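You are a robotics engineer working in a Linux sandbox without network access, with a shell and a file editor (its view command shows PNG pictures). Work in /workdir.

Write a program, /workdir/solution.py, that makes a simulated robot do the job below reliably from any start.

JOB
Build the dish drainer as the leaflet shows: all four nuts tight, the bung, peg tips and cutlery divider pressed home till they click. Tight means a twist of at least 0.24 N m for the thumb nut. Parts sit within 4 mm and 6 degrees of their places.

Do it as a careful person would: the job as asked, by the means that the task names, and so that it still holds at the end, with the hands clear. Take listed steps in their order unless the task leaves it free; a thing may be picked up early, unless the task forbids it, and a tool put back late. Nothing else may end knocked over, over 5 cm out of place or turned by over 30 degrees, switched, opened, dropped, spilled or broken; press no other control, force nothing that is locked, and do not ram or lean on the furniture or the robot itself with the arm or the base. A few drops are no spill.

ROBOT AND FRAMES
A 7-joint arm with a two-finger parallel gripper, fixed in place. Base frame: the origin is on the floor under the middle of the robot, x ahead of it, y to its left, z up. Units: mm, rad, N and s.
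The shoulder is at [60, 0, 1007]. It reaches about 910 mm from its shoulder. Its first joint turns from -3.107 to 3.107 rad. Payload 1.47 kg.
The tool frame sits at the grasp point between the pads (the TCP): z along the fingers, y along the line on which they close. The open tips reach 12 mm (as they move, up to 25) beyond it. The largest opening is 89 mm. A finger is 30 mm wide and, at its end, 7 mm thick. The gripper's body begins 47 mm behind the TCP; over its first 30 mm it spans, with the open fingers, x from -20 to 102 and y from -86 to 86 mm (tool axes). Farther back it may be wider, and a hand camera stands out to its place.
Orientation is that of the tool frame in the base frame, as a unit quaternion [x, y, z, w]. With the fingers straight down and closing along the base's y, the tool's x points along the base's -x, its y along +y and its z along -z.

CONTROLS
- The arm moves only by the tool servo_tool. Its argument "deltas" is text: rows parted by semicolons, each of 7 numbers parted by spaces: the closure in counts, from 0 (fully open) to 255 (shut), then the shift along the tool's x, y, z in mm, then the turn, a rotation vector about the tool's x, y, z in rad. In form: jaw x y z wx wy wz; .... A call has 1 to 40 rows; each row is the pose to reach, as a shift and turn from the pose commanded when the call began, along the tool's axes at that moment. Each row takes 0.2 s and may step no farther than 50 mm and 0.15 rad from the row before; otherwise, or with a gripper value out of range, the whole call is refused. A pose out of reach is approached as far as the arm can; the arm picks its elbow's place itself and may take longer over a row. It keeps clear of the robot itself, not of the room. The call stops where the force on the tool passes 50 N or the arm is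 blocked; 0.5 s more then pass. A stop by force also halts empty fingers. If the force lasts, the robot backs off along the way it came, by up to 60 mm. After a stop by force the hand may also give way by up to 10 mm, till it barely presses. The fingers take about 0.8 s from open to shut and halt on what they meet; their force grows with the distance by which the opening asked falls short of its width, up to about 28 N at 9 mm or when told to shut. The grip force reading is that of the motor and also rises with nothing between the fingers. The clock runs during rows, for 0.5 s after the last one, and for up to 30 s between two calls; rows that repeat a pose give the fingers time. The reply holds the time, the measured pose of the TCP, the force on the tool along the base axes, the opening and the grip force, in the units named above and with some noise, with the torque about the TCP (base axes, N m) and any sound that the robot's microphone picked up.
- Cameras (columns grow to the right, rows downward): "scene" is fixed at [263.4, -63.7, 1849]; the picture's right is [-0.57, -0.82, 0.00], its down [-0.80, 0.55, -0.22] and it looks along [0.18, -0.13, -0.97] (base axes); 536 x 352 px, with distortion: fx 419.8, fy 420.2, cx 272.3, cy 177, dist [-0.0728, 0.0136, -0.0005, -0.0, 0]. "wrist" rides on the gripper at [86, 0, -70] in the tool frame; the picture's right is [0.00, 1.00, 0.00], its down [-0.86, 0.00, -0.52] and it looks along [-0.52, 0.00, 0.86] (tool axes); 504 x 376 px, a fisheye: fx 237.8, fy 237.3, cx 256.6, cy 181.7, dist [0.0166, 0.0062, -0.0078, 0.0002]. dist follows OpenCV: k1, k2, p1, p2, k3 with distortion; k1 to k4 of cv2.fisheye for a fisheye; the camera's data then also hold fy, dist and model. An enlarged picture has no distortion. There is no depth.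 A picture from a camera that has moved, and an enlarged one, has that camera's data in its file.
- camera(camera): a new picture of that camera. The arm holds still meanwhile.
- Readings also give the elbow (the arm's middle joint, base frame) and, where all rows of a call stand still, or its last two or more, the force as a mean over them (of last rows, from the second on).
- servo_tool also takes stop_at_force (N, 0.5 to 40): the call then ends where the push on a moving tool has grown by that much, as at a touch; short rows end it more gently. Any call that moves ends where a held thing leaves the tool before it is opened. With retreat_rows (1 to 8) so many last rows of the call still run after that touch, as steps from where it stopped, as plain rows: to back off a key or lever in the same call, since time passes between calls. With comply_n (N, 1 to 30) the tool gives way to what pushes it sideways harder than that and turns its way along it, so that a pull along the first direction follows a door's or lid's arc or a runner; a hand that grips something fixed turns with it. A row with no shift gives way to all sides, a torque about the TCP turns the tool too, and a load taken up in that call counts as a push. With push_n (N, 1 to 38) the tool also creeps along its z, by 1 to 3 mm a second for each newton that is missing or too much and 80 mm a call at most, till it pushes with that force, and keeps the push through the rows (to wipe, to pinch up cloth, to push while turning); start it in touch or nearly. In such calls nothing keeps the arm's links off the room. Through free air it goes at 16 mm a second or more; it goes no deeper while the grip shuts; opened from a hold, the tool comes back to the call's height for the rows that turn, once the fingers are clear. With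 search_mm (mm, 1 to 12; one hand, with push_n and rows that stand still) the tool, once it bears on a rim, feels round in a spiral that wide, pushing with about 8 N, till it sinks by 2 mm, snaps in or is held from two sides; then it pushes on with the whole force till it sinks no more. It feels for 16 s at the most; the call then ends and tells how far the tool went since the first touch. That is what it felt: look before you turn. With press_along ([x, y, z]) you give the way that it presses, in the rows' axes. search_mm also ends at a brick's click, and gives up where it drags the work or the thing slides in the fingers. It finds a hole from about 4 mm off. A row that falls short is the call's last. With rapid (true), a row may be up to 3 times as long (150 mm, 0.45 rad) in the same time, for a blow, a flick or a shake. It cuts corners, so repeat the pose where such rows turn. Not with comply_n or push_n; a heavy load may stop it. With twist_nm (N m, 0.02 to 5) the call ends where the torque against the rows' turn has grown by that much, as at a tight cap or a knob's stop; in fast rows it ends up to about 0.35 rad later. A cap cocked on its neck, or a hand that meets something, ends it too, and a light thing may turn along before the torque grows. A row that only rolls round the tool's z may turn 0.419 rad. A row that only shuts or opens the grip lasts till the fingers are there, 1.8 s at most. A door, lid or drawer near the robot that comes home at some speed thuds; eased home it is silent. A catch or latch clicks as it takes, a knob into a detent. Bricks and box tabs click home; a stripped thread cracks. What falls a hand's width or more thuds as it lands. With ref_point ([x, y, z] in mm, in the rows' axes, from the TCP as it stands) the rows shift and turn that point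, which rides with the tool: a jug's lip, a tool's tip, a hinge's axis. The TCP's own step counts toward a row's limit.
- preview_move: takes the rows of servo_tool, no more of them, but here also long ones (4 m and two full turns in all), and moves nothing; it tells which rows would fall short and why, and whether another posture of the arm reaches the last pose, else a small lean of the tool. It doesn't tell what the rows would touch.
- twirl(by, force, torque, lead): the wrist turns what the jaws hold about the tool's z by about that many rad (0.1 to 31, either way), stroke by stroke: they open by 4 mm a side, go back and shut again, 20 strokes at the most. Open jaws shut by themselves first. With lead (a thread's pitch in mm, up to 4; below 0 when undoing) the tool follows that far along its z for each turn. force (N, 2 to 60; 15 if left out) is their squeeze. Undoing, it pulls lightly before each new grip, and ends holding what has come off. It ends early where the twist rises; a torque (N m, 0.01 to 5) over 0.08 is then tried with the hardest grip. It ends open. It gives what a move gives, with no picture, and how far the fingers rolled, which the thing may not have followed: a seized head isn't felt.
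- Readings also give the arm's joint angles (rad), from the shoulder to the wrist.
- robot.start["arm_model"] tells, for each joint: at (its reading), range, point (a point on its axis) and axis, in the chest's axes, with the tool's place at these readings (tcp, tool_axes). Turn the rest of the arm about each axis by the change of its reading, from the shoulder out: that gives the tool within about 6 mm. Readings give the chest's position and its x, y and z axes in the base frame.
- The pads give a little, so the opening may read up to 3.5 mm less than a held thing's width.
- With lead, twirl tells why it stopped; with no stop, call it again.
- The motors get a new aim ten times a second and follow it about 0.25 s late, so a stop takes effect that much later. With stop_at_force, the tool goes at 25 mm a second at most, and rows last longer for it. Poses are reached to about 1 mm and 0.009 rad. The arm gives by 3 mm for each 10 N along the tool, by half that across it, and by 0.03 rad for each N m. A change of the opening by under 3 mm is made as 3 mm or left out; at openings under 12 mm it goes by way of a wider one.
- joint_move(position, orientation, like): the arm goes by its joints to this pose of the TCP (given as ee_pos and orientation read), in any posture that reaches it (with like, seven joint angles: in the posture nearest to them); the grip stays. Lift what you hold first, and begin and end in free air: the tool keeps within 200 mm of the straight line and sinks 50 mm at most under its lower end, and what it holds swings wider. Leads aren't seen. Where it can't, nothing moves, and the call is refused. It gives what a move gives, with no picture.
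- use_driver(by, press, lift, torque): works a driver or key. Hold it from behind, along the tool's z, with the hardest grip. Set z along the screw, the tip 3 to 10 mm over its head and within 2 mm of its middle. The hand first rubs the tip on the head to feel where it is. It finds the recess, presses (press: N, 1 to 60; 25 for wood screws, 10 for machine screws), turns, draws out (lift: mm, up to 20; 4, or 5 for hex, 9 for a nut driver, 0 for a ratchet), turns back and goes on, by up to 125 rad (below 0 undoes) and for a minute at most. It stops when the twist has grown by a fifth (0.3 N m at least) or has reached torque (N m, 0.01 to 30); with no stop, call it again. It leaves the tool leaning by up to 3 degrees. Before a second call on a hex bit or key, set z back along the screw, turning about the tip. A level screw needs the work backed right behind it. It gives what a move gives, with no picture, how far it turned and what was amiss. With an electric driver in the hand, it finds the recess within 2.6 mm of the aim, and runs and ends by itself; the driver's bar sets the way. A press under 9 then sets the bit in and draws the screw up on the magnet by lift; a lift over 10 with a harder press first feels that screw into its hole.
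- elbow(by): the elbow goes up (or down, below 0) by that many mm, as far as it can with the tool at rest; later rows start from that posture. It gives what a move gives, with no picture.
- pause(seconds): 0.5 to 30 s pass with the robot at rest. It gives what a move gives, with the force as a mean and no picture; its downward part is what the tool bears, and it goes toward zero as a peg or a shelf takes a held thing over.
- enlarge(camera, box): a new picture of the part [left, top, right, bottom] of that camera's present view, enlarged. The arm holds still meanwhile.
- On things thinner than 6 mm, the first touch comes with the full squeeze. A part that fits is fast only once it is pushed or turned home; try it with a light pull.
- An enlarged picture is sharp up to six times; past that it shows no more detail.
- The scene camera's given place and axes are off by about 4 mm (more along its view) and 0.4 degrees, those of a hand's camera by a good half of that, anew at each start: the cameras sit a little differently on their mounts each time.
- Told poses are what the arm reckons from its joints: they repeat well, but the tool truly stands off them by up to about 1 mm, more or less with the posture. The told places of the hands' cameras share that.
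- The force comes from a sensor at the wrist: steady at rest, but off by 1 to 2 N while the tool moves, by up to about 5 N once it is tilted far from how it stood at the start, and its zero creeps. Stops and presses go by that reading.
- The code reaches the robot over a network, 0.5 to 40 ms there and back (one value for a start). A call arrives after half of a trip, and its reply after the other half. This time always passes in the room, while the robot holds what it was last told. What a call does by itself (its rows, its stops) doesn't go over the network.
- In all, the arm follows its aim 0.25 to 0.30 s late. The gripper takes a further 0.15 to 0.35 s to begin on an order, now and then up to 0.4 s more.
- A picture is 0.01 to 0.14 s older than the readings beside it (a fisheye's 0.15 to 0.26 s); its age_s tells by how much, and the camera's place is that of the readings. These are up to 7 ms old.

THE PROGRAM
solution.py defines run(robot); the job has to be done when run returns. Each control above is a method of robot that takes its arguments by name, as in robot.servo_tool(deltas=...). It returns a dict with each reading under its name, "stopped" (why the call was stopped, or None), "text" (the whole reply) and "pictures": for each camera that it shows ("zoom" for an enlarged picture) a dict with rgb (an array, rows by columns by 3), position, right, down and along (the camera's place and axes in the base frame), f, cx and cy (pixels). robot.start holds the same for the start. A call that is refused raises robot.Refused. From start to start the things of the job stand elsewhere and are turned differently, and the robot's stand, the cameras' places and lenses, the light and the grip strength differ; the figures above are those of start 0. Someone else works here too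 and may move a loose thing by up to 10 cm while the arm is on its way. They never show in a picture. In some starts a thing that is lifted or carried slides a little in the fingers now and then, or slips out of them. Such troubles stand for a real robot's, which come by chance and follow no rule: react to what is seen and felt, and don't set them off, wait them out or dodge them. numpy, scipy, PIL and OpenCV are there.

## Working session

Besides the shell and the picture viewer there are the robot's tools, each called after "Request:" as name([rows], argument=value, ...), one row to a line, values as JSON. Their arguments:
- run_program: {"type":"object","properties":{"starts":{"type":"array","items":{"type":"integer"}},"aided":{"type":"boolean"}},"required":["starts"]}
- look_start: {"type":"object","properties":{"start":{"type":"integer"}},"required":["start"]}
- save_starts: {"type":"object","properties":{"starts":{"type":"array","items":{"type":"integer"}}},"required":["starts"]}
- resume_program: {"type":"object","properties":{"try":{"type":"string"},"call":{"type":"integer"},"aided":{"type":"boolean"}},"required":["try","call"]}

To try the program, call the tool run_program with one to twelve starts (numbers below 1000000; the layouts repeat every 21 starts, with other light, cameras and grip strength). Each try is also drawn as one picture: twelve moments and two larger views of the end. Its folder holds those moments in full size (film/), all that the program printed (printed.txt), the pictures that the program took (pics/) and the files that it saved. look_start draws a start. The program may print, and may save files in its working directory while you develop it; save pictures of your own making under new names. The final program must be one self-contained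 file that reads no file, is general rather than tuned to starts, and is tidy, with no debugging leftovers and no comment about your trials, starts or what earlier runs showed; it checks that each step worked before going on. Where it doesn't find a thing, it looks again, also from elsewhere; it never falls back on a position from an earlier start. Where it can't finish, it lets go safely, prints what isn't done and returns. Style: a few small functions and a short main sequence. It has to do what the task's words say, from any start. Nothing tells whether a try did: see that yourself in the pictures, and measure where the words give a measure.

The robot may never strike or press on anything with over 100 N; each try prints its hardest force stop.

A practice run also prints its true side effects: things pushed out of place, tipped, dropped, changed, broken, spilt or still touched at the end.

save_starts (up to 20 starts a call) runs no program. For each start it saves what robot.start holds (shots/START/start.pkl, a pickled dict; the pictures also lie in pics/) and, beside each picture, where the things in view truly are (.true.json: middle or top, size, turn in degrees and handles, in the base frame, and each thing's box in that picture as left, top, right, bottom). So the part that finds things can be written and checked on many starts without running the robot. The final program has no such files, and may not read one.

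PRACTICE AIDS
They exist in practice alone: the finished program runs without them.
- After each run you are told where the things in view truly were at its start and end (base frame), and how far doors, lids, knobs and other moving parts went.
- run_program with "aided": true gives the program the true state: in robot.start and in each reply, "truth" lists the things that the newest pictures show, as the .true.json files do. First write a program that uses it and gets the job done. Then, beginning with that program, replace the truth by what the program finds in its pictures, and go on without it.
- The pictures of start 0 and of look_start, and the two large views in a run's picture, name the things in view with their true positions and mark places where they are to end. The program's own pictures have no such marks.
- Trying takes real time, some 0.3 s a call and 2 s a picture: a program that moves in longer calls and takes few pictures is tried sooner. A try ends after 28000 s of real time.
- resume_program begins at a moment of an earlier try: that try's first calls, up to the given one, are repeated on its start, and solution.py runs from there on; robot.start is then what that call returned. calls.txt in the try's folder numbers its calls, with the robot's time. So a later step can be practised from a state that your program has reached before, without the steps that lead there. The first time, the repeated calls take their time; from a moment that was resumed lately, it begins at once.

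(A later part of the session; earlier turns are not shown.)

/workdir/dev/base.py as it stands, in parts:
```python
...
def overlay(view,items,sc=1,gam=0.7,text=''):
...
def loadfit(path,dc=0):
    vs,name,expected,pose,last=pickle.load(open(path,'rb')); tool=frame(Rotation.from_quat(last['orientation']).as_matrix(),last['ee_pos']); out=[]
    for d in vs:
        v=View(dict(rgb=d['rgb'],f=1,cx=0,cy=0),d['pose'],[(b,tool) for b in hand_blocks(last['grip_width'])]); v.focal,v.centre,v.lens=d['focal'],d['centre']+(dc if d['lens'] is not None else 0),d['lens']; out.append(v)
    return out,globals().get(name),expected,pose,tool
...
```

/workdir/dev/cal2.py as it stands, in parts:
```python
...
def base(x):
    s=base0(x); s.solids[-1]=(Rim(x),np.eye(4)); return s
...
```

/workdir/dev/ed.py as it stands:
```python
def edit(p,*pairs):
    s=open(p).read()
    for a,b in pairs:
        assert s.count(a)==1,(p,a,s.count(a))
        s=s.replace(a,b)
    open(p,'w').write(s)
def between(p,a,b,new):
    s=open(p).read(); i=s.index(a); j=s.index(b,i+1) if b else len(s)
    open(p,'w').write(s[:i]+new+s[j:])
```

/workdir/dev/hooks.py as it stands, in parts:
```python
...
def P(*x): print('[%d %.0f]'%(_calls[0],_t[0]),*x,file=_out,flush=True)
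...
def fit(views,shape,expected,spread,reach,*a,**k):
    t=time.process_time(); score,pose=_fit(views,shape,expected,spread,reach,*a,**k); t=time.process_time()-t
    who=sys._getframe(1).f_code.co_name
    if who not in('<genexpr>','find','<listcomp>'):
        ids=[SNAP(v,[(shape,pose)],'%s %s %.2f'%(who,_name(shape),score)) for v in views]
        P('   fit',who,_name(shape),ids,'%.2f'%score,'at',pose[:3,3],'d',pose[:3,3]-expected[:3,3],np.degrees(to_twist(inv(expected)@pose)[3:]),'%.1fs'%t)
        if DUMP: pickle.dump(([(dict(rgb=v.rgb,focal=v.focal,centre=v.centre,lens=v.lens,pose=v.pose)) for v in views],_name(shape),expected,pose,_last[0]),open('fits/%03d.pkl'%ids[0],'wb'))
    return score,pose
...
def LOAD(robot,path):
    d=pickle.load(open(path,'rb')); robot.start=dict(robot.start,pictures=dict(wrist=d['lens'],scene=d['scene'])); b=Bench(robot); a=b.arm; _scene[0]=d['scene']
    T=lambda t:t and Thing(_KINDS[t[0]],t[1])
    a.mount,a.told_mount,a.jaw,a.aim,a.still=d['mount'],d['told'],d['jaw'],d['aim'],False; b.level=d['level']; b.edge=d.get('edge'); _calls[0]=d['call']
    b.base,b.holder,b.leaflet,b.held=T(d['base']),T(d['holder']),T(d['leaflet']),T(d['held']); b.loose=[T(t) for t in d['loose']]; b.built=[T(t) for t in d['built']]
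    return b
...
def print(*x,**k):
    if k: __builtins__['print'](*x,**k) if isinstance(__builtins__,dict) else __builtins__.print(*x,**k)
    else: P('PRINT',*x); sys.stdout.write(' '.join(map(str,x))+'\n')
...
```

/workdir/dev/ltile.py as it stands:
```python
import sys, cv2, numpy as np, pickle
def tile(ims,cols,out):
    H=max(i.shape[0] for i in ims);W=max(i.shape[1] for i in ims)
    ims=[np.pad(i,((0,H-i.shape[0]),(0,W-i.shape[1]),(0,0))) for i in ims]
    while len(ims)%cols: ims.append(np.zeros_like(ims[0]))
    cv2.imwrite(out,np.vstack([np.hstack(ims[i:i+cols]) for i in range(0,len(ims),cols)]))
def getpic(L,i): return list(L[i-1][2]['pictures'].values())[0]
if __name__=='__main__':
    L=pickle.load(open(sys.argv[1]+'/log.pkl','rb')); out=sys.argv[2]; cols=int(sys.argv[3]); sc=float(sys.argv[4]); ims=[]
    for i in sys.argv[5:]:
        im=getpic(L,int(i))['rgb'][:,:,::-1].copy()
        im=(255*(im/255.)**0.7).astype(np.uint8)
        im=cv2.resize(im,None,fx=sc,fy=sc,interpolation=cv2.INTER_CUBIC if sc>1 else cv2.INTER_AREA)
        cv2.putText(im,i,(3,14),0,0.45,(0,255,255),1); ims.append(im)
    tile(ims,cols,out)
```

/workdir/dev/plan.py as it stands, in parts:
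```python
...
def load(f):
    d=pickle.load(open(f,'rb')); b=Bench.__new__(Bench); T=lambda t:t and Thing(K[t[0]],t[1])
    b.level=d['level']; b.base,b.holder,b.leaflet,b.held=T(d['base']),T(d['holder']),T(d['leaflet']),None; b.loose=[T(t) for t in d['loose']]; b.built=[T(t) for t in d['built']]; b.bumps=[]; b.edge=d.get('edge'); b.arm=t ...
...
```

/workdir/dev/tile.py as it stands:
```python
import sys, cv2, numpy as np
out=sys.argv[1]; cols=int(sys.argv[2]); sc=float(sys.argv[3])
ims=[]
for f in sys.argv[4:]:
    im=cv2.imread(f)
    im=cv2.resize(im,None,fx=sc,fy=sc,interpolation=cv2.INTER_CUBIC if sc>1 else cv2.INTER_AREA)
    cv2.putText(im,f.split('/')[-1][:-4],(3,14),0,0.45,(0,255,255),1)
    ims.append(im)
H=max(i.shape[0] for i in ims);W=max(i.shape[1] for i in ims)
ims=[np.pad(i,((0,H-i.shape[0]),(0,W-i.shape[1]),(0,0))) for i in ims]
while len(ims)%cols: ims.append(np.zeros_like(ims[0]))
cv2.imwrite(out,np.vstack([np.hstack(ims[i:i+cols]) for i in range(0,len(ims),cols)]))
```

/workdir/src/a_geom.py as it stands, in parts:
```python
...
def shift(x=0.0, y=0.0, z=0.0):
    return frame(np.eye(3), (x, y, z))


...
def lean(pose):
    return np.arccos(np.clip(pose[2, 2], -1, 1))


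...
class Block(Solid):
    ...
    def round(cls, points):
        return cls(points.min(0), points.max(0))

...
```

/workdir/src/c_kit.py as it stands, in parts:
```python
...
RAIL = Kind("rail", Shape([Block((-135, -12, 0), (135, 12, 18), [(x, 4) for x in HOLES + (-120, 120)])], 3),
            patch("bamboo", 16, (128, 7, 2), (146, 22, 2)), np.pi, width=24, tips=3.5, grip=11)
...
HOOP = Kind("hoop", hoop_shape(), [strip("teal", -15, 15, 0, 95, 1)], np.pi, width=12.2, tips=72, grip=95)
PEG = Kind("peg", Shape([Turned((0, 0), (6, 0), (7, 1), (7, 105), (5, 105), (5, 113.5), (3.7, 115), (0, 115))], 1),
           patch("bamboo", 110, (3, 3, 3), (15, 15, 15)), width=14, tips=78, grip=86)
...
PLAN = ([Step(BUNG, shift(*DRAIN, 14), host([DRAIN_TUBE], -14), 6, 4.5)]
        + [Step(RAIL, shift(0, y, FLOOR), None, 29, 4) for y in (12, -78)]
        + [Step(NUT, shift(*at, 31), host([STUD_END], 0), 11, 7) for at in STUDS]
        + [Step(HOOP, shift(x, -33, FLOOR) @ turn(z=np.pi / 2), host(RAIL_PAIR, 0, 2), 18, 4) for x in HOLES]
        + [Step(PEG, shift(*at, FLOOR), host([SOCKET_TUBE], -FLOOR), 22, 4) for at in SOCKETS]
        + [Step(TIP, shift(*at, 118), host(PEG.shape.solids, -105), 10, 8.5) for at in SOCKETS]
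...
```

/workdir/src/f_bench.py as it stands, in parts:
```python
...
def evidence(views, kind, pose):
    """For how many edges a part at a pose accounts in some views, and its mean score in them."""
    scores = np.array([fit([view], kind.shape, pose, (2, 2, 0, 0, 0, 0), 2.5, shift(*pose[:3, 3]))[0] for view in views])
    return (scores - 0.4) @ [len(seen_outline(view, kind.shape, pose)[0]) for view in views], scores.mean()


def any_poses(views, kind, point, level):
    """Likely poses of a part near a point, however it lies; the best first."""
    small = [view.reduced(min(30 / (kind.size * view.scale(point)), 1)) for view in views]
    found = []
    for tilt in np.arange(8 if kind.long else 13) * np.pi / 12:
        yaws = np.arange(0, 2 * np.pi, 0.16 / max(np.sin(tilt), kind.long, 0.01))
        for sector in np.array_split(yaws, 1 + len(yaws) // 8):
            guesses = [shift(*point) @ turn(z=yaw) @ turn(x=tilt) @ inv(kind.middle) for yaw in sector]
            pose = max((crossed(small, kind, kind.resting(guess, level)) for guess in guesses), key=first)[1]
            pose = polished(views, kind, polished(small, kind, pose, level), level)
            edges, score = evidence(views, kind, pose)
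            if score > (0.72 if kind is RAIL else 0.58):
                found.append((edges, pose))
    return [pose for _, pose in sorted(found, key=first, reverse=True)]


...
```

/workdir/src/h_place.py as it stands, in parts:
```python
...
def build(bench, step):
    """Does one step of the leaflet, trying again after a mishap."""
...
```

```bash
cd /workdir; cat dev/ex4.py; cat dev/hooks.py; cat dev/x4.py; cat dev/mk.sh; cat dev/ev.sh
```

```text
exec(open('/workdir/dev/base.py').read())
cv2.setNumThreads(1)
cases=pickle.load(open('/tmp/cases.pkl','rb'))
def one(c):
    p,name,ok=c; views,kind,exp,po,tool=loadfit(p); point=exp[:3,3]; t=time.process_time()
    f=any_poses(views,kind,point,point[2]-10); t=time.process_time()-t
    if not f: return c,None,'LOST' if ok else '',t
    new=f[0]; ax=0 if kind.long else 2
    ang=np.degrees(np.arccos(np.clip(abs(new[:3,0]@po[:3,0]) if kind.long else new[:3,2]@po[:3,2],-1,1))); d=np.linalg.norm((new@kind.middle-po@kind.middle)[:3,3])
    return c,new,('NEW %.2f'%evidence(views,kind,new)[1] if not ok else 'DIFF %.0f deg %.0f mm %.2f vs %.2f'%(ang,d,evidence(views,kind,new)[1],evidence(views,kind,po)[1]) if ang>12 or d>4 or abs(lean(new)-lean(po))>0.3 else ''),t
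if __name__=='__main__':
    from multiprocessing import Pool
    R=Pool(2).map(one,cases,1); pickle.dump(R,open('/tmp/res.pkl','wb'))
    for c,new,s,t in R:
        if s: print(c[0][14:],c[1],s)
    print(np.mean([r[3] for r in R]))

# ======== dev hooks
import pickle, time, os, sys, traceback
np.set_printoptions(precision=2,suppress=True,linewidth=170)
_out=open('out.txt','w'); _n=[0]; _log=[]; _t=[0.]; _calls=[0]
os.makedirs('fits',exist_ok=True)
def P(*x): print('[%d %.0f]'%(_calls[0],_t[0]),*x,file=_out,flush=True)
def _overlay(view,items,text=''):
    im=(255*(view.rgb[:,:,::-1]/255.)**0.7).astype(np.uint8).copy()
    for k,(sh,po) in enumerate(items):
        p,w,_=seen_outline(view,sh,po)
        for u in view.project(apply(po,p)):
            cv2.circle(im,(int(u[0]*16),int(u[1]*16)),8,[(0,0,255),(0,255,255),(255,0,255),(0,255,0)][k%4],-1,cv2.LINE_AA,4)
    cv2.putText(im,text,(3,14),0,0.45,(0,255,255),1)
    return im
def SNAP(view,items=(),text=''):
    _n[0]+=1; cv2.imwrite('fits/%03d.jpg'%_n[0],_overlay(view,items,'%d %s'%(_n[0],text))); return _n[0]
def _name(shape): return next((k for k,v in globals().items() if isinstance(v,Kind) and v.shape is shape),'TIP' if sys._getframe(2).f_code.co_name=='sight_held' else '?')
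_fit=fit
def fit(views,shape,expected,spread,reach,*a,**k):
    t=time.process_time(); score,pose=_fit(views,shape,expected,spread,reach,*a,**k); t=time.process_time()-t
    who=sys._getframe(1).f_code.co_name
    if who not in('<genexpr>','find','<listcomp>'):
        ids=[SNAP(v,[(shape,pose)],'%s %s %.2f'%(who,_name(shape),score)) for v in views]
        P('   fit',who,_name(shape),ids,'%.2f'%score,'at',pose[:3,3],'d',pose[:3,3]-expected[:3,3],np.degrees(to_twist(inv(expected)@pose)[3:]),'%.1fs'%t)
        if DUMP: pickle.dump(([(dict(rgb=v.rgb,focal=v.focal,centre=v.centre,lens=v.lens,pose=v.pose)) for v in views],_name(shape),expected,pose,_last[0]),open('fits/%03d.pkl'%ids[0],'wb'))
    return score,pose
DUMP=True; _last=[None]
class Rec:
    def __init__(s,r): s._r=r; s.start=r.start; s.Refused=r.Refused
    def __getattr__(s,name):
        def f(**k):
            _calls[0]+=1; r=getattr(s._r,name)(**k)
            if 'ee_pos' in r:
                _t[0]=r['t']; _last[0]={a:r[a] for a in('ee_pos','orientation','grip_width')}
                o={a:b for a,b in k.items() if a!='deltas'}
                extra=[l for l in r['text'].split('\n') if l.split(':')[0] not in('t','ee_pos','orientation','force','torque','grip_width','grasp_force','joint angles','elbow','chest position','chest axes',"joints allow a turn about the tool's z of",'mean force','')]
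                d=k.get('deltas','').split(';')
                P('  ',name[:5],*([len(d),' '.join('%.3g'%float(v) for v in d[-1].split())] if d[0] else []),o or '','>',*r['ee_pos'],'F',*r['force'],'T',r['torque'][2],'w',r['grip_width'],'J'+','.join('%.1f'%a for a in r['joint angles']),*extra)
            return r
        return f
def SCENE(robot,point,w=60,text=''):
    p=robot.start['pictures']['scene']; v=View(dict(p,model=None),told_pose(p)); u=v.project(np.array(point,float)); h=w*2/3
    u=np.clip(u,(w/2,h/2),v.size-(w/2,h/2)); z=robot.enlarge(camera='scene',box=[int(a) for a in(u[0]-w/2,u[1]-h/2,u[0]+w/2,u[1]+h/2)])['pictures']['zoom']
    return SNAP(View(z,told_pose(z)),[],text)
_run=run
def run(robot):
    try: _run(Rec(robot))
    except BaseException:
        P(traceback.format_exc()); raise
    finally: P('end')
_KINDS={v.name:v for v in list(globals().values()) if isinstance(v,Kind)}
def SAVE(b,tag):
    T=lambda t:t and (t.kind.name,t.pose)
    pickle.dump(dict(mount=b.arm.mount,told=b.arm.told_mount,lens=b.arm.lens,jaw=b.arm.jaw,aim=b.arm.aim,level=b.level,edge=b.edge,base=T(b.base),holder=T(b.holder),leaflet=T(b.leaflet),held=T(b.held),
        loose=[T(t) for t in b.loose],built=[T(t) for t in b.built],call=_calls[0],scene=_scene[0]),open('state_%d.pkl'%_calls[0],'wb')); P('STATE',tag)
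_scene=[None]
def LOAD(robot,path):
    d=pickle.load(open(path,'rb')); robot.start=dict(robot.start,pictures=dict(wrist=d['lens'],scene=d['scene'])); b=Bench(robot); a=b.arm; _scene[0]=d['scene']
    T=lambda t:t and Thing(_KINDS[t[0]],t[1])
    a.mount,a.told_mount,a.jaw,a.aim,a.still=d['mount'],d['told'],d['jaw'],d['aim'],False; b.level=d['level']; b.edge=d.get('edge'); _calls[0]=d['call']
    b.base,b.holder,b.leaflet,b.held=T(d['base']),T(d['holder']),T(d['leaflet']),T(d['held']); b.loose=[T(t) for t in d['loose']]; b.built=[T(t) for t in d['built']]
    return b
_run2=run
def run(robot):
    _scene[0]=robot.start.get('pictures',{}).get('scene'); _run2(robot)

def print(*x,**k):
    if k: __builtins__['print'](*x,**k) if isinstance(__builtins__,dict) else __builtins__.print(*x,**k)
    else: P('PRINT',*x); sys.stdout.write(' '.join(map(str,x))+'\n')
_B=[None]
def _wrap(name,after=None):
    f=globals()[name]
    def g(*a,**k):
        t=time.process_time()
        if name=='build': SAVE(a[0],'step %d %s'%(PLAN.index(a[1]),a[1].kind.name))
        r=f(*a,**k)
        if after: after(r,time.process_time()-t,*a)
        return r
    globals()[name]=g
def _stock(r,t,b,views,*a):
    P('   stock gone',[(g.kind.name,g.pose[:2,3].round().tolist()) for g in r],'lack',[k.name for k in LOOSE if b.lacking(k)],[SNAP(v,[(p.kind.shape,p.pose) for p in b.things() if p.kind in LOOSE or p.kind in(LEAFLET,HOLDER)],'stock') for v in views],'%.1fs'%t)
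def _insert(r,t,b,step,seat,*a):
    e=to_twist(inv(seat)@b.arm.tool@b.held.pose); P('   inserted',step.kind.name,e[:3],np.degrees(e[3:]))
_wrap('build'); _wrap('take_stock',_stock); _wrap('insert',_insert)
_wrap('choose',lambda r,t,*a:P('   chose',r[0].kind.name,r[0].pose[:3,3].round(),'polar',to_polar(r[0].pose@r[1])[[1,3,4,5]],'at',r[1][:3,3].round(),'%.1fs'%t))
_wrap('examine',lambda r,t,b,k,spot:P('   EXAMINE',k.name,spot[:2,3].round(),r and (r.pose[:3,3].round(1),'lean %.0f'%np.degrees(lean(r.pose)),r.fallen),'%.1fs'%t,_exam[0]))
_any=any_poses
def any_poses(views,kind,point,level):
    found=_any(views,kind,point,level); po=found[0] if found else shift(*point); sc=match(views,kind.shape,po); _exam[0]=('%.2f'%sc,[SNAP(v,[(kind.shape,po)],'examine %.2f'%sc) for v in views])
    pickle.dump(([dict(rgb=v.rgb,focal=v.focal,centre=v.centre,lens=v.lens,pose=v.pose) for v in views],kind.name.upper(),shift(*point),po,_last[0]),open('fits/%03d.pkl'%_exam[0][1][0],'wb'))
    return found
_col=coloured
def coloured(view,part):
    pixels = view.project(part.cloud[view.shows(part.cloud)]).round().astype(int)
    P('   COLOUR %s %.2f of %d'%(part.kind.name,(tones_of(view)[pixels[:, 1], pixels[:, 0]] == list(PALETTE).index(part.kind.tone)).sum()/max(len(pixels),1),len(pixels)))
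    return _col(view,part)
_exam=[None]
_wrap('best_rest',lambda r,t,*a:sys._getframe(2).f_code.co_name=='set_down' and r[1] is not None and P('   REST %.1f'%r[0],r[1][:3,3].round(),'lean %.0f'%np.degrees(lean(r[1])),'polar',to_polar(r[1]@a[2])[[1,3,4,5]]))
_low=Bench.low_way
def _low_way(b,room,corners,goal,pace):
    way=_low(b,room,corners,goal,pace)
    if pace<30:
        z=np.array([(t@b.held.pose)[2,3]-b.level for t in way]); P('   WAY',b.held.kind.name,'corners',len(corners),'n',len(way),'z',z[::max(1,len(z)//10)].round().astype(int).tolist(),int(z[-1]))
    return way
Bench.low_way=_low_way
_wrap('final_twist',lambda r,t,*a:P('   TWIST %.2f'%r))
_wrap('calibrate',lambda r,t,b:P('   CAL level %.1f'%b.level,to_twist(inv(b.arm.told_mount)@b.arm.mount)*[1,1,1,57,57,57],'leaflet',b.leaflet and b.leaflet.pose[:2,3]))

def fetch(bench, step):
    kind, arm = step.kind, bench.arm
    if bench.lacking(kind):
        search(bench, kind)
    part = approach(bench, step)
    arm.grip(kind.width - 3); P('force',arm.now['grasp_force'])
    bench.loose.remove(part)
    bench.places += [part] * (not part.fallen)
    bench.held = Thing(kind, centred(kind, inv(arm.tool) @ part.pose))
    arm.lift(24, 8); P('force',arm.now['grasp_force'])
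def run(robot):
    b=LOAD(robot,'/workdir/runs/028_start54/state_116.pkl')
    fetch(b,PLAN[3]); spot=b.arm.tool
    try: bring(b,PLAN[3])
    except Trouble as t: P(t)
    P('force',b.arm.now['grasp_force']); b.held=None
    examine(b,NUT,spot)
#!/bin/bash
# usage: mk.sh [experiment file]  (dev build with hooks)
cd /workdir; cat src/*.py $1 dev/hooks.py > solution.py; python3 -m py_compile solution.py && rm -rf __pycache__
#!/bin/bash
# compact event list of a run
grep -E 'PRINT|DROP|DONE|FAILED|EXAMINE|REST|COLOUR|TWIST|end$|Error' /workdir/runs/$1/out.txt | sed -e 's/trying again: //' -e 's/array//' -e 's/PRINT//' -e 's/  */ /g' | awk '/EXAMINE.*None.*0\.[0-4]/{n++; next} {if(n)print "   ("n" None)"; n=0; print}' | cut -c1-115
```

```bash
cd /workdir; python3 - <<'E'
exec(open('dev/ed.py').read())
edit('src/f_bench.py',("""    scores = np.array([fit([view], kind.shape, pose, (2, 2, 0, 0, 0, 0), 2.5, shift(*pose[:3, 3]))[0] for view in views])
""","""    about = shift(*pose[:3, 3])
    scores = np.array([fit([view], kind.shape, pose, (2, 2, 0, 0, 0, 0), 2.5, about)[0] for view in views])
"""))
E
cat src/*.py > /tmp/all.py; awk 'length>120' /tmp/all.py; python3 -m pyflakes /tmp/all.py 2>&1 | head; python3 - <<'E'
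import ast,re
s=open('/tmp/all.py').read(); t=ast.parse(s)
names=set()
for n in ast.walk(t):
    if isinstance(n,(ast.FunctionDef,ast.ClassDef)): names.add(n.name)
for n in t.body:
    if isinstance(n,ast.Assign):
        for x in ast.walk(n.targets[0]):
            if isinstance(x,ast.Name): names.add(x.id)
    if isinstance(n,(ast.Import,ast.ImportFrom)):
        for a in n.names: names.add(a.asname or a.name)
print([k for k in names if len(re.findall(r'\b'+k+r'\b',s))<2])
E
grep -n "STATE" runs/031_start3/out.txt | tail -12; grep -n "PRINT" runs/031_start3/out.txt | tail -30 | cut -c1-150
```

```text
python3.13: No module named pyflakes
[]
27:[28 59] STATE step 0 bung
205:[133 253] STATE step 1 rail
313:[196 356] STATE step 2 rail
494:[321 532] STATE step 3 nut
565:[385 634] STATE step 4 nut
700:[454 745] STATE step 5 nut
764:[505 820] STATE step 7 hoop
800:[532 863] STATE step 8 hoop
835:[558 905] STATE step 9 hoop
886:[596 967] STATE step 10 hoop
1802:[956 1680] STATE step 11 hoop
728:[476 786] PRINT trying again: the nut slipped out of the fingers
850:[569 920] PRINT trying again: the fingers met something on their way to the hoop
901:[607 980] PRINT trying again: the fingers met something on their way to the hoop
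902:[607 980] PRINT trying again: the hoop is out of reach or hemmed in
995:[639 1042] PRINT trying again: the fingers met something on their way to the hoop
1010:[658 1063] PRINT trying again: the hoop is out of reach or hemmed in
1127:[688 1128] PRINT trying again: no hoop is to be seen
1248:[724 1212] PRINT trying again: no hoop is to be seen
1374:[767 1305] PRINT trying again: no hoop is to be seen
1388:[785 1339] PRINT trying again: no hoop is to be seen
1510:[822 1409] PRINT trying again: no hoop is to be seen
1599:[857 1482] PRINT trying again: no hoop is to be seen
1613:[875 1515] PRINT trying again: no hoop is to be seen
1697:[903 1568] PRINT trying again: no hoop is to be seen
1786:[938 1643] PRINT trying again: no hoop is to be seen
1800:[956 1680] PRINT trying again: no hoop is to be seen
1887:[985 1738] PRINT trying again: no hoop is to be seen
1976:[1020 1816] PRINT trying again: no hoop is to be seen
1990:[1038 1852] PRINT trying again: no hoop is to be seen
2075:[1067 1909] PRINT trying again: no hoop is to be seen
2166:[1104 1988] PRINT trying again: no hoop is to be seen
2180:[1122 2025] PRINT trying again: no hoop is to be seen
2301:[1158 2101] PRINT trying again: no hoop is to be seen
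2427:[1201 2196] PRINT trying again: no hoop is to be seen
2441:[1219 2230] PRINT trying again: no hoop is to be seen
2525:[1247 2281] PRINT trying again: no hoop is to be seen
2725:[1306 2409] PRINT trying again: no hoop is to be seen
2739:[1324 2445] PRINT trying again: no hoop is to be seen
2823:[1352 2499] PRINT trying again: no hoop is to be seen
2949:[1395 2595] PRINT trying again: no hoop is to be seen
```

```bash
cd /workdir; cat dev/x2.py; cat /tmp/ex4.txt
```

```text
# ---- experiment: let each part go once on its way
import zlib
_dropped=set(); _rng=[None]; _cur=[None]
STEPS=[0,1,2,3,4,5,7,8,9,10,11,12,13,14,15,16,17,18,19]
DROPS={0,1,2,3,4,5,15,16,17,18,19}
_bring0=bring
def bring(bench,step):
    i=PLAN.index(step); arm=bench.arm; r=_rng[0]
    if i in DROPS and i not in _dropped:
        _dropped.add(i); follow=arm.follow
        def f(poses,**o):
            arm.follow=follow; k=int(r.uniform(0,0.55)*len(poses))
            if k: follow(poses[:k])
            P('DROP',step.kind.name,(arm.tool@bench.held.pose)[:3,3].round())
            jaw=int((WIDEST-arm.width-4)/0.349); tw=[to_twist(inv(arm.aim)@p) for p in poses[k:k+5]]
            arm.aim=arm.aim@from_twist(tw[-1])
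            arm.call('servo_tool',deltas=';'.join('%d '%(jaw if j<2 else 255)+' '.join('%.4f'%v for v in t) for j,t in enumerate(tw))); arm.grip(0)
            if arm.width>step.kind.thinnest-6: P('NOT DROPPED')
            return False
        arm.follow=f
    return _bring0(bench,step)
_secure0=secure
def secure(bench,part,heard):
    if part.kind is NUT:
        part.pose=shift(z=6)@part.pose; return step_back(bench.arm,part)
    return _secure0(bench,part,heard)
def run(robot):
    bench=Bench(robot); _rng[0]=np.random.default_rng(zlib.crc32(robot.start['pictures']['wrist']['rgb'].tobytes()))
    prepare(bench); failed=0
    for i in STEPS:
        step=PLAN[i]
        try: build(bench,step); P('DONE',step.kind.name)
        except Trouble as t:
            P('FAILED',step.kind.name,t); failed+=1
            if bench.held: bench.held=None; bench.arm.grip(60)
            bench.built.append(Thing(step.kind,step.seat))
            if failed>1: break
```

```bash
cd /workdir; cat > dev/x5.py <<'E'

def run(robot):
    b=LOAD(robot,'/workdir/runs/031_start3/state_558.pkl')
    for i in (9,10,11):
        if i==11:
            b.loose=[p for p in b.loose if p.kind is not HOOP]; b.built=[p for p in b.built if p.kind is not HOOP][:]+[p for p in b.built if p.kind is HOOP]
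        build(b,PLAN[i]); P('DONE',PLAN[i].kind.name)
    build(b,PLAN[12]); P('DONE peg')
    b.loose=[p for p in b.loose if p.kind is not PEG]
    build(b,PLAN[13]); P('DONE peg')
E
dev/mk.sh dev/x5.py; sed -n 835,850p runs/031_start3/out.txt | cut -c1-200
```

```text
[558 905] STATE step 9 hoop
[558 905]    chose hoop [714. 140. 744.] polar [668.37  -0.71  -0.    -0.  ] at [ 0.  0. 97.] 1.5s
[559 908]    servo 1 199 0.0391 0.846 -13.2 -0 -0 0  > 458.3 446.9 909.3 F 0.9 1.0 -0.1 T 0.0 w 19.5 J0.7,0.5,0.3,1.6,-0.2,1.1,0.2
[560 911]    servo 12 199 -19.9 397 30.4 0.0641 0.0028 -0.179  > 711.6 138.3 903.8 F 0.6 0.8 -0.1 T 0.01 w 19.5 J0.1,0.8,0.2,1.1,-0.1,1.3,-0.6
[561 912]    pause {'seconds': 0.5} > 712.1 138.4 903.9 F 0.6 0.7 -0.1 T 0.01 w 19.5 J0.1,0.8,0.2,1.1,-0.1,1.3,-0.6
[562 912]    fit sight_fixture HOLDER [330] 0.90 at [728.63 159.81 741.17] d [-0.07  0.16  1.57] [ 0.   -0.01 -0.11] 0.1s
[562 912]    stock gone [] lack [] [331] 0.3s
[562 912]    chose hoop [713. 140. 744.] polar [668.3   -0.71  -0.    -0.  ] at [ 0.  0. 97.] 1.3s
[563 914]    servo 1 199 0.007 -0 -5.18 0 0 0  > 711.9 138.6 909.5 F 0.8 0.7 0.0 T 0.01 w 19.5 J0.1,0.8,0.2,1.1,-0.1,1.3,-0.6
[564 916]    servo 3 199 0.633 -0.0847 30 -0 -0.0013 0.0005  > 711.9 138.8 879.2 F 1.0 0.6 0.3 T 0.02 w 19.5 J0.1,0.8,0.2,1.2,-0.1,1.2,-0.6
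[565 917]    pause {'seconds': 0.5} > 711.7 139.0 879.2 F 0.6 0.9 0.2 T 0.01 w 19.5 J0.1,0.8,0.2,1.2,-0.1,1.2,-0.6
[566 917]    fit sight HOOP [332] 0.84 at [713.73 140.56 743.6 ] d [0.24 0.64 0.  ] [ 3.49  0.08 -0.01] 0.3s
[567 918]    servo 1 199 1.33 5.66 5.04 -0 -0.0013 -0.0006  > 717.8 136.4 874.4 F 0.7 0.9 0.0 T 0.01 w 19.5 J0.1,0.8,0.2,1.1,-0.1,1.2,-0.6
[568 918]    servo 1 199 0.796 -0.606 0 -0 -0 -0  > 718.0 137.9 874.1 F 0.7 0.6 -0.1 T 0.01 w 19.5 J0.1,0.8,0.2,1.1,-0.1,1.2,-0.6
[569 920]    servo 7 199 0 0 34.1 0 -0 -0 {'stop_at_force': 8} > 718.8 137.8 861.2 F 1.1 1.0 0.7 T 0.01 w 19.5 J0.1,0.8,0.2,1.1,-0.1,1.2,-0.6 stopped in row 6: the force on the tool changed by as much
[569 920] PRINT trying again: the fingers met something on their way to the hoop
```

Request:
resume_program(try="031_start3", call=558)

```text
start 3: the program ran to its end; ended at 1206 s after 168 calls; force stops 0; side effects: none; picture: runs/032_start3/film.png
truly, at the start (base frame, mm): dish drainer base middle [506.0, 443.0, 761.0], turned -48.0 degrees; bamboo rail middle [330.0, 550.0, 749.0], turned 45.0 degrees; bamboo rail middle [273.0, 573.0, 749.0], turned 43.0 degrees; plate hoop middle [658.0, 183.0, 795.0], turned -37.0 degrees; plate hoop middle [687.0, 161.0, 795.0], turned -37.0 degrees; plate hoop middle [715.0, 139.0, 795.0], turned -37.0 degrees; plate hoop middle [740.0, 120.0, 795.0], turned -37.0 degrees; plate hoop middle [773.0, 96.0, 795.0], turned -37.0 degrees; glass peg middle [726.0, 256.0, 801.0], turned -37.0 degrees; glass peg middle [774.0, 220.0, 801.0], turned -37.0 degrees; glass peg middle [822.0, 184.0, 801.0], turned -37.0 degrees; cutlery cup middle [74.0, 697.0, 790.0], turned 0.0 degrees; drain bung middle [633.0,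 38.0, 753.0], turned -166.0 degrees; thumb nut middle [424.0, 267.0, 748.0], turned -132.0 degrees; thumb nut middle [278.0, 382.0, 748.0], turned 55.0 degrees; thumb nut middle [344.0, 386.0, 748.0], turned 173.0 degrees
truly, at the end (base frame, mm): dish drainer base middle [506.0, 442.0, 761.0], turned -48.0 degrees; bamboo rail middle [515.0, 450.0, 762.0], turned 132.0 degrees; bamboo rail middle [449.0, 390.0, 762.0], turned 132.0 degrees; plate hoop middle [458.0, 447.0, 804.0], turned -47.0 degrees; plate hoop middle [434.0, 473.0, 804.0], turned -47.0 degrees; plate hoop middle [483.0, 420.0, 804.0], turned -47.0 degrees; plate hoop middle [507.0, 394.0, 804.0], turned -47.0 degrees; plate hoop middle [531.0, 367.0, 804.0], turned 133.0 degrees; glass peg middle [481.0, 580.0, 810.0], turned 12.0 degrees; glass peg middle [530.0, 526.0, 811.0], turned 28.0 degrees; glass peg middle [822.0, 184.0, 801.0], turned -37.0 degrees; cutlery cup middle [74.0, 697.0, 790.0], turned 0.0 degrees; drain bung middle [494.0, 407.0, 767.0], turned 135.0 degrees; thumb nut middle [424.0, 267.0, 748.0], turned -132.0 degrees; thumb nut middle [367.0, 478.0, 783.0], turned 68.0 degrees; thumb nut middle [434.0, 539.0, 783.0], turned -173.0 degrees
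trying again: no hoop is to be seen
```

```bash
cd /workdir; cat /tmp/ex4.txt; grep -E "PRINT|DONE|confirm|EXAMINE|stopped in row|chose" runs/032_start3/out.txt | cut -c1-190
```

```text
030_start10/fits/599.pkl bung NEW 0.77
030_start10/fits/653.pkl bung NEW 0.61
030_start10/fits/815.pkl bung NEW 0.61
030_start13/fits/136.pkl rail NEW 0.73
030_start13/fits/210.pkl rail LOST
030_start13/fits/248.pkl rail LOST
030_start13/fits/324.pkl rail NEW 0.72
030_start13/fits/583.pkl nut NEW 0.66
030_start6/fits/099.pkl bung NEW 0.76
030_start6/fits/427.pkl bung NEW 0.59
030_start6/fits/481.pkl bung NEW 0.59
030_start6/fits/535.pkl bung NEW 0.61
030_start6/fits/703.pkl bung NEW 0.58
030_start8/fits/129.pkl rail LOST
030_start8/fits/173.pkl rail LOST
030_start8/fits/217.pkl rail LOST
031_start1/fits/1038.pkl cup DIFF 180 deg 0 mm 0.88 vs 0.85
031_start10/fits/243.pkl rail DIFF 45 deg 120 mm 0.72 vs 0.67
031_start16/fits/095.pkl bung NEW 0.73
031_start16/fits/257.pkl bung NEW 0.58
031_start16/fits/753.pkl bung NEW 0.59
031_start16/fits/807.pkl bung NEW 0.58
031_start16/fits/3875.pkl tip NEW 0.69
031_start16/fits/4681.pkl tip NEW 0.67
031_start6/fits/092.pkl rail DIFF 25 deg 117 mm 0.85 vs 0.74
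031_start6/fits/638.pkl rail DIFF 26 deg 116 mm 0.73 vs 0.74
031_start6/fits/1203.pkl cup DIFF 180 deg 0 mm 0.91 vs 0.91
031_start8/fits/181.pkl rail LOST
031_start8/fits/225.pkl rail LOST
17.335206166897564
[558 0]    chose hoop [714. 140. 744.] polar [668.37  -0.71  -0.    -0.  ] at [ 0.  0. 97.] 1.8s
[562 912]    chose hoop [713. 140. 744.] polar [668.18  -0.71  -0.    -0.  ] at [ 0.  0. 97.] 2.0s
[566 918]    fit confirm HOOP [3] 0.84 at [714.05 140.75 743.6 ] d [0.66 0.95 0.  ] [ 3.47  0.09 -0.  ] 0.5s
[569 921]    servo 7 199 0 0 34.1 -0 -0 0 {'stop_at_force': 8} > 720.0 137.1 862.3 F 1.0 0.8 0.7 T 0.01 w 19.5 J0.1,0.8,0.2,1.1,-0.1,1.2,-0.6 stopped in row 5: the force on the tool changed 
[583 949]    servo 16 255 -0.0138 1.72 30.2 0 0 0 {'stop_at_force': 6} > 482.7 419.1 848.7 F 0.6 1.0 0.6 T 0.02 w 12.0 J0.5,0.6,0.3,1.7,-0.1,1.0,0.1 stopped in row 15: the force on the tool 
[587 953] DONE hoop
[587 953]    chose hoop [742. 118. 744.] polar [692.16  -0.75  -0.    -0.  ] at [ 0.  0. 97.] 1.2s
[591 959]    chose hoop [742. 118. 744.] polar [692.15  -0.75  -0.    -0.  ] at [ 0.  0. 97.] 1.3s
[595 964]    fit confirm HOOP [12] 0.84 at [742.8  117.46 743.6 ] d [ 0.83 -0.77  0.  ] [-5.98  0.09  0.03] 0.5s
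[610 994]    servo 16 255 0.0075 2.9 30.3 0 0 -0 {'stop_at_force': 6} > 506.3 393.1 849.9 F 0.7 1.0 0.3 T 0.02 w 12.0 J0.4,0.6,0.3,1.6,-0.1,1.0,0.0 stopped in row 15: the force on the tool c
[614 997] DONE hoop
[620 1004]    fit confirm HOOP [19, 20] 0.04 at [656.66 183.86 743.6 ] d [ 0.27 -0.36  0.  ] [-3.41  0.01  0.05] 0.4s
[620 1004]    fit confirm HOOP [21, 22] -0.09 at [684.51 162.69 743.6 ] d [-0.54  0.26 -0.  ] [4.41 0.01 0.12] 0.3s
[620 1004]    fit confirm HOOP [23, 24] -0.07 at [714.08 140.6  743.6 ] d [ 0.38 -0.04  0.  ] [-3.76  0.02 -0.29] 0.3s
[620 1004]    fit confirm HOOP [25, 26] -0.05 at [742.49 118.59 743.6 ] d [ 0.13 -0.26 -0.  ] [-4.21 -0.   -0.02] 0.3s
[620 1004]    fit confirm HOOP [27, 28] 0.54 at [771.39  96.96 743.6 ] d [ 0.37 -0.11 -0.  ] [ 3.14 -0.03 -0.05] 0.3s
[640 1037]    EXAMINE hoop [779.  96.] None 36.1s ('0.01', [129, 130])
[640 1037] PRINT trying again: no hoop is to be seen
[646 1073]    fit confirm HOOP [131, 132] 0.03 at [656.53 183.78 743.6 ] d [ 0.33 -0.35  0.  ] [-3.97  0.01 -0.09] 0.3s
[646 1073]    fit confirm HOOP [133, 134] -0.09 at [684.25 162.51 743.6 ] d [-0.61  0.17 -0.  ] [ 4.48 -0.01  0.1 ] 0.3s
[646 1073]    fit confirm HOOP [135, 136] -0.06 at [713.92 140.4  743.6 ] d [ 0.4  -0.16  0.  ] [-4.15  0.03 -0.22] 0.3s
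[646 1073]    fit confirm HOOP [137, 138] -0.03 at [742.34 118.6  743.6 ] d [ 0.16 -0.17 -0.  ] [-4.04  0.01  0.25] 0.3s
[646 1073]    fit confirm HOOP [139, 140] 0.56 at [771.44  96.27 743.6 ] d [ 0.6  -0.71 -0.  ] [ 2.73 -0.02 -0.15] 0.3s
[646 1073]    chose hoop [771.  96. 744.] polar [717.88   2.36   0.07  -0.15] at [ -3.   2. 100.] 0.5s
[649 1082]    chose hoop [771.  96. 744.] polar [717.61   2.36   0.07  -0.15] at [ -3.   2. 100.] 0.5s
[653 1086]    fit confirm HOOP [143] 0.84 at [770.29  96.66 743.65] d [-0.91  0.59  0.05] [0.61 0.03 0.28] 0.5s
[667 1118]    servo 16 255 4.29 4.49 29.8 0 -0 -0 {'stop_at_force': 6} > 533.2 367.5 856.1 F 0.7 1.2 0.5 T 0.03 w 12.0 J0.4,0.7,0.4,1.4,-0.1,1.3,-0.1 stopped in row 15: the force on the tool
[671 1122] DONE hoop
[671 1122]    chose peg [726. 256. 744.] polar [715.03   0.23  -0.     0.15] at [  1.   1. 105.] 1.8s
[675 1128]    chose peg [726. 256. 744.] polar [714.81   0.23  -0.     0.15] at [  1.   1. 105.] 1.8s
[678 1132]    fit confirm PEG [152] 0.85 at [725.9  255.92 743.6 ] d [-0.42 -0.14 -0.  ] [-0.3   0.33 -0.  ] 0.1s
[692 1157]    servo 18 255 -5.61 -0.122 34.2 0 0 -0 {'stop_at_force': 6} > 482.8 581.3 858.6 F 0.5 1.1 0.7 T 0.01 w 13.6 J0.7,0.9,0.3,1.1,-0.3,1.0,0.1 stopped in row 17: the force on the too
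[696 1161] DONE peg
[702 1168]    fit confirm PEG [159, 160] -0.19 at [726.46 256.93 743.6 ] d [ 0.04  0.2  -0.  ] [-0.01  0.06 -0.  ] 0.1s
[702 1168]    fit confirm PEG [161, 162] 0.70 at [774.56 220.62 743.6 ] d [ 0.39  0.21 -0.  ] [ 0.4  -0.03 -0.  ] 0.1s
[702 1168]    fit confirm PEG [163, 164] 0.69 at [822.21 183.92 743.6 ] d [ 0.28 -0.18 -0.  ] [ 0.31 -0.23  0.  ] 0.1s
[702 1168]    chose peg [775. 221. 744.] polar [749.03   0.16   0.     0.31] at [  1.   1. 106.] 1.2s
[705 1173]    chose peg [774. 220. 744.] polar [748.64   0.16   0.     0.31] at [  1.   1. 106.] 1.2s
[708 1177]    fit confirm PEG [167] 0.86 at [774.77 219.86 743.6 ] d [0.34 0.12 0.  ] [-0.14 -0.13  0.  ] 0.1s
[722 1202]    servo 17 255 -10.1 -0.085 32.2 0 0 -0 {'stop_at_force': 6} > 531.3 527.4 858.8 F 0.4 0.9 1.0 T 0.02 w 13.6 J0.5,0.8,0.5,1.4,-0.3,0.8,-0.3 stopped in row 17: the force on the to
[726 1206] DONE peg
```

```bash
cd /workdir; python3 dev/tile.py /tmp/t.jpg 4 0.8 runs/030_start13/fits/{210,211}.jpg runs/030_start8/fits/{129,130}.jpg runs/031_start8/fits/{181,182}.jpg runs/031_start6/fits/{092,093}.jpg; cat dev/base.py
```

```text
import pickle,sys,glob,json,time
for _f in sorted(glob.glob('/workdir/src/*.py')): exec(compile(open(_f).read(),_f,'exec'))
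sys.path.insert(0,'/workdir/dev')
from ltile import tile,getpic
np.set_printoptions(precision=2,suppress=True,linewidth=170)
def overlay(view,items,sc=1,gam=0.7,text=''):
    im=(255*(view.rgb[:,:,::-1]/255.)**gam).astype(np.uint8)
    im=cv2.resize(im,None,fx=sc,fy=sc,interpolation=cv2.INTER_CUBIC)
    for k,(sh,po) in enumerate(items):
        p,w,_=seen_outline(view,sh,po)
        for u in (view.project(apply(po,p))+.5)*sc-.5:
            cv2.circle(im,(int(u[0]*16),int(u[1]*16)),8,[(0,0,255),(0,255,255),(255,0,255),(0,255,0)][k%4],-1,cv2.LINE_AA,4)
    cv2.putText(im,text,(3,14),0,0.45,(0,255,255),1)
    return im
def loadfit(path,dc=0):
    vs,name,expected,pose,last=pickle.load(open(path,'rb')); tool=frame(Rotation.from_quat(last['orientation']).as_matrix(),last['ee_pos']); out=[]
    for d in vs:
        v=View(dict(rgb=d['rgb'],f=1,cx=0,cy=0),d['pose'],[(b,tool) for b in hand_blocks(last['grip_width'])]); v.focal,v.centre,v.lens=d['focal'],d['centre']+(dc if d['lens'] is not None else 0),d['lens']; out.append(v)
    return out,globals().get(name),expected,pose,tool
def residuals(v,shape,pose,span=3):
    o=[]
    for k,so in enumerate(shape.solids):
        sub=Shape([so],shape.step); p,w,_=seen_outline(v.behind(shape.placed(pose)),sub,pose)
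        if len(p)<10: continue
        q=refine([v.behind(shape.placed(pose))],sub,pose,pose,np.array([3,3,0,0,0,0]),pose) ; o.append((k,len(p),(inv(pose)@q)[:2,3].round(1).tolist()))
    return o
```

View /tmp/t.jpg

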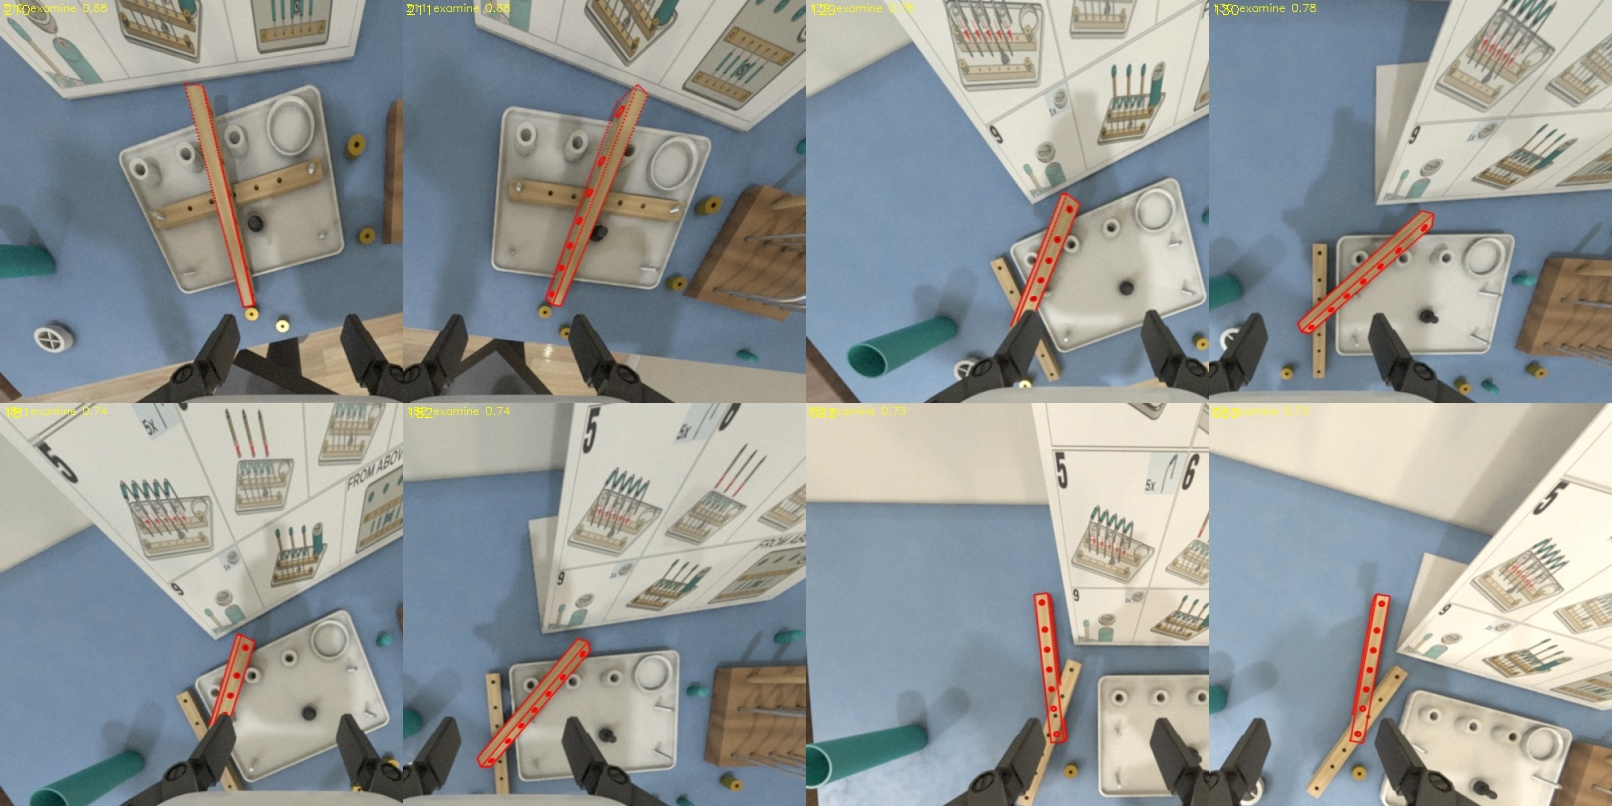

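```bash
cd /workdir/dev; cat > ex5.py <<'E'
exec(open('/workdir/dev/base.py').read())
import inspect
src=open('/workdir/src/f_bench.py').read(); a=src.index('def any_poses'); b=src.index('def coloured')
exec(src[a:b].replace('(0.72 if kind is RAIL else 0.58)','0.5'))
for p in ['030_start13/fits/210','030_start8/fits/129','031_start8/fits/181','031_start10/fits/243']:
    views,kind,exp,po,tool=loadfit('/workdir/runs/'+p+'.pkl'); point=exp[:3,3]
    print(p,'old',np.round(evidence(views,kind,po),2),(po@kind.middle)[:3,3],np.degrees(lean(po)).round(),'point',point)
    for q in any_poses(views,kind,point,point[2]-10)[:4]: print('   ',np.round(evidence(views,kind,q),2),(q@kind.middle)[:3,3],np.degrees(lean(q)).round())
E
python3 ex5.py
```

```text
030_start13/fits/210 old [232.74   0.74] [435.17 329.15 782.37] 71.0 point [390.89 293.5  763.  ]
    [293.43   0.71] [436.9  327.26 780.07] 91.0
    [292.88   0.71] [437.02 327.33 780.09] 91.0
    [197.22   0.61] [411.7  310.94 780.14] 73.0
    [182.47   0.59] [454.77 341.02 782.12] 89.0
030_start8/fits/129 old [289.35   0.71] [499.25 -64.03 775.29] 42.0 point [520.98 -79.07 762.7 ]
    [290.23   0.71] [499.31 -64.06 775.36] 42.0
    [289.71   0.71] [499.36 -64.03 775.37] 43.0
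    [171.51   0.58] [499.78 -59.92 769.2 ] 101.0
    [158.48   0.57] [502.61 -62.11 766.27] 79.0
031_start8/fits/181 old [186.9   0.6] [494.39 -60.78 775.08] 44.0 point [ 546.17 -116.79  762.7 ]
    [186.09   0.6 ] [494.33 -60.75 775.02] 45.0
031_start10/fits/243 old [259.15   0.67] [428.82 -78.96 780.27] 75.0 point [ 448.  -112.   762.7]
    [295.46   0.71] [ 475.02 -188.18  763.22] 2.0
    [282.97   0.72] [ 475.09 -188.22  762.48] 1.0
    [261.86   0.68] [428.87 -78.93 780.34] 74.0
    [221.76   0.63] [434.4  -85.73 779.79] 84.0
```

```bash
cd /workdir/dev; cat > ex6.py <<'E'
exec(open('/workdir/dev/base.py').read())
cv2.setNumThreads(1)
src=open('/workdir/src/f_bench.py').read(); a=src.index('def any_poses'); b=src.index('def coloured')
exec(src[a:b].replace('(0.72 if kind is RAIL else 0.58)','0.5'))
cases=[c for c in pickle.load(open('/tmp/cases.pkl','rb')) if c[1]=='rail']
def one(c):
    views,kind,exp,po,tool=loadfit(c[0]); point=exp[:3,3]
    f=any_poses(views,kind,point,point[2]-10)
    if not f: return c,None,None
    e=evidence(views,kind,f[0])
    return c,e,overlay(views[0],[(kind.shape,f[0])],text='%s %.0f %.2f'%(c[0][14:].replace('/fits',''),*e))
if __name__=='__main__':
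    from multiprocessing import Pool
    R=Pool(2).map(one,cases,1); print(len(R),[(None if r[1] is None else round(r[1][1],2)) for r in R])
    ims=[cv2.resize(r[2],(380,380)) for r in sorted([r for r in R if r[1] is not None and r[1][1]<0.74],key=lambda r:r[1][1])]
    while len(ims)%5: ims.append(ims[0]*0)
    cv2.imwrite('/tmp/t.jpg',np.vstack([np.hstack(ims[i:i+5]) for i in range(0,len(ims),5)]))
E
time python3 ex6.py
```

```text
43 [np.float64(0.9), np.float64(0.69), np.float64(0.82), np.float64(0.71), np.float64(0.71), np.float64(0.71), np.float64(0.81), np.float64(0.8), np.float64(0.93), np.float64(0.8), np.float64(0.92), np.float64(0.74), np.float64(0.75), np.float64(0.74), np.float64(0.93), np.float64(0.74), np.float64(0.8), np.float64(0.71), np.float64(0.68), np.float64(0.7), np.float64(0.92), np.float64(0.82), np.float64(0.94), np.float64(0.71), np.float64(0.88), np.float64(0.95), np.float64(0.95), np.float64(0.95), np.float64(0.94), np.float64(0.91), np.float64(0.91), np.float64(0.85), np.float64(0.74), np.float64(0.73), np.float64(0.9), np.float64(0.73), np.float64(0.6), np.float64(0.57), None, None, None, None, None]
real	9m12.828s
user	17m56.133s
sys	0m15.174s
```

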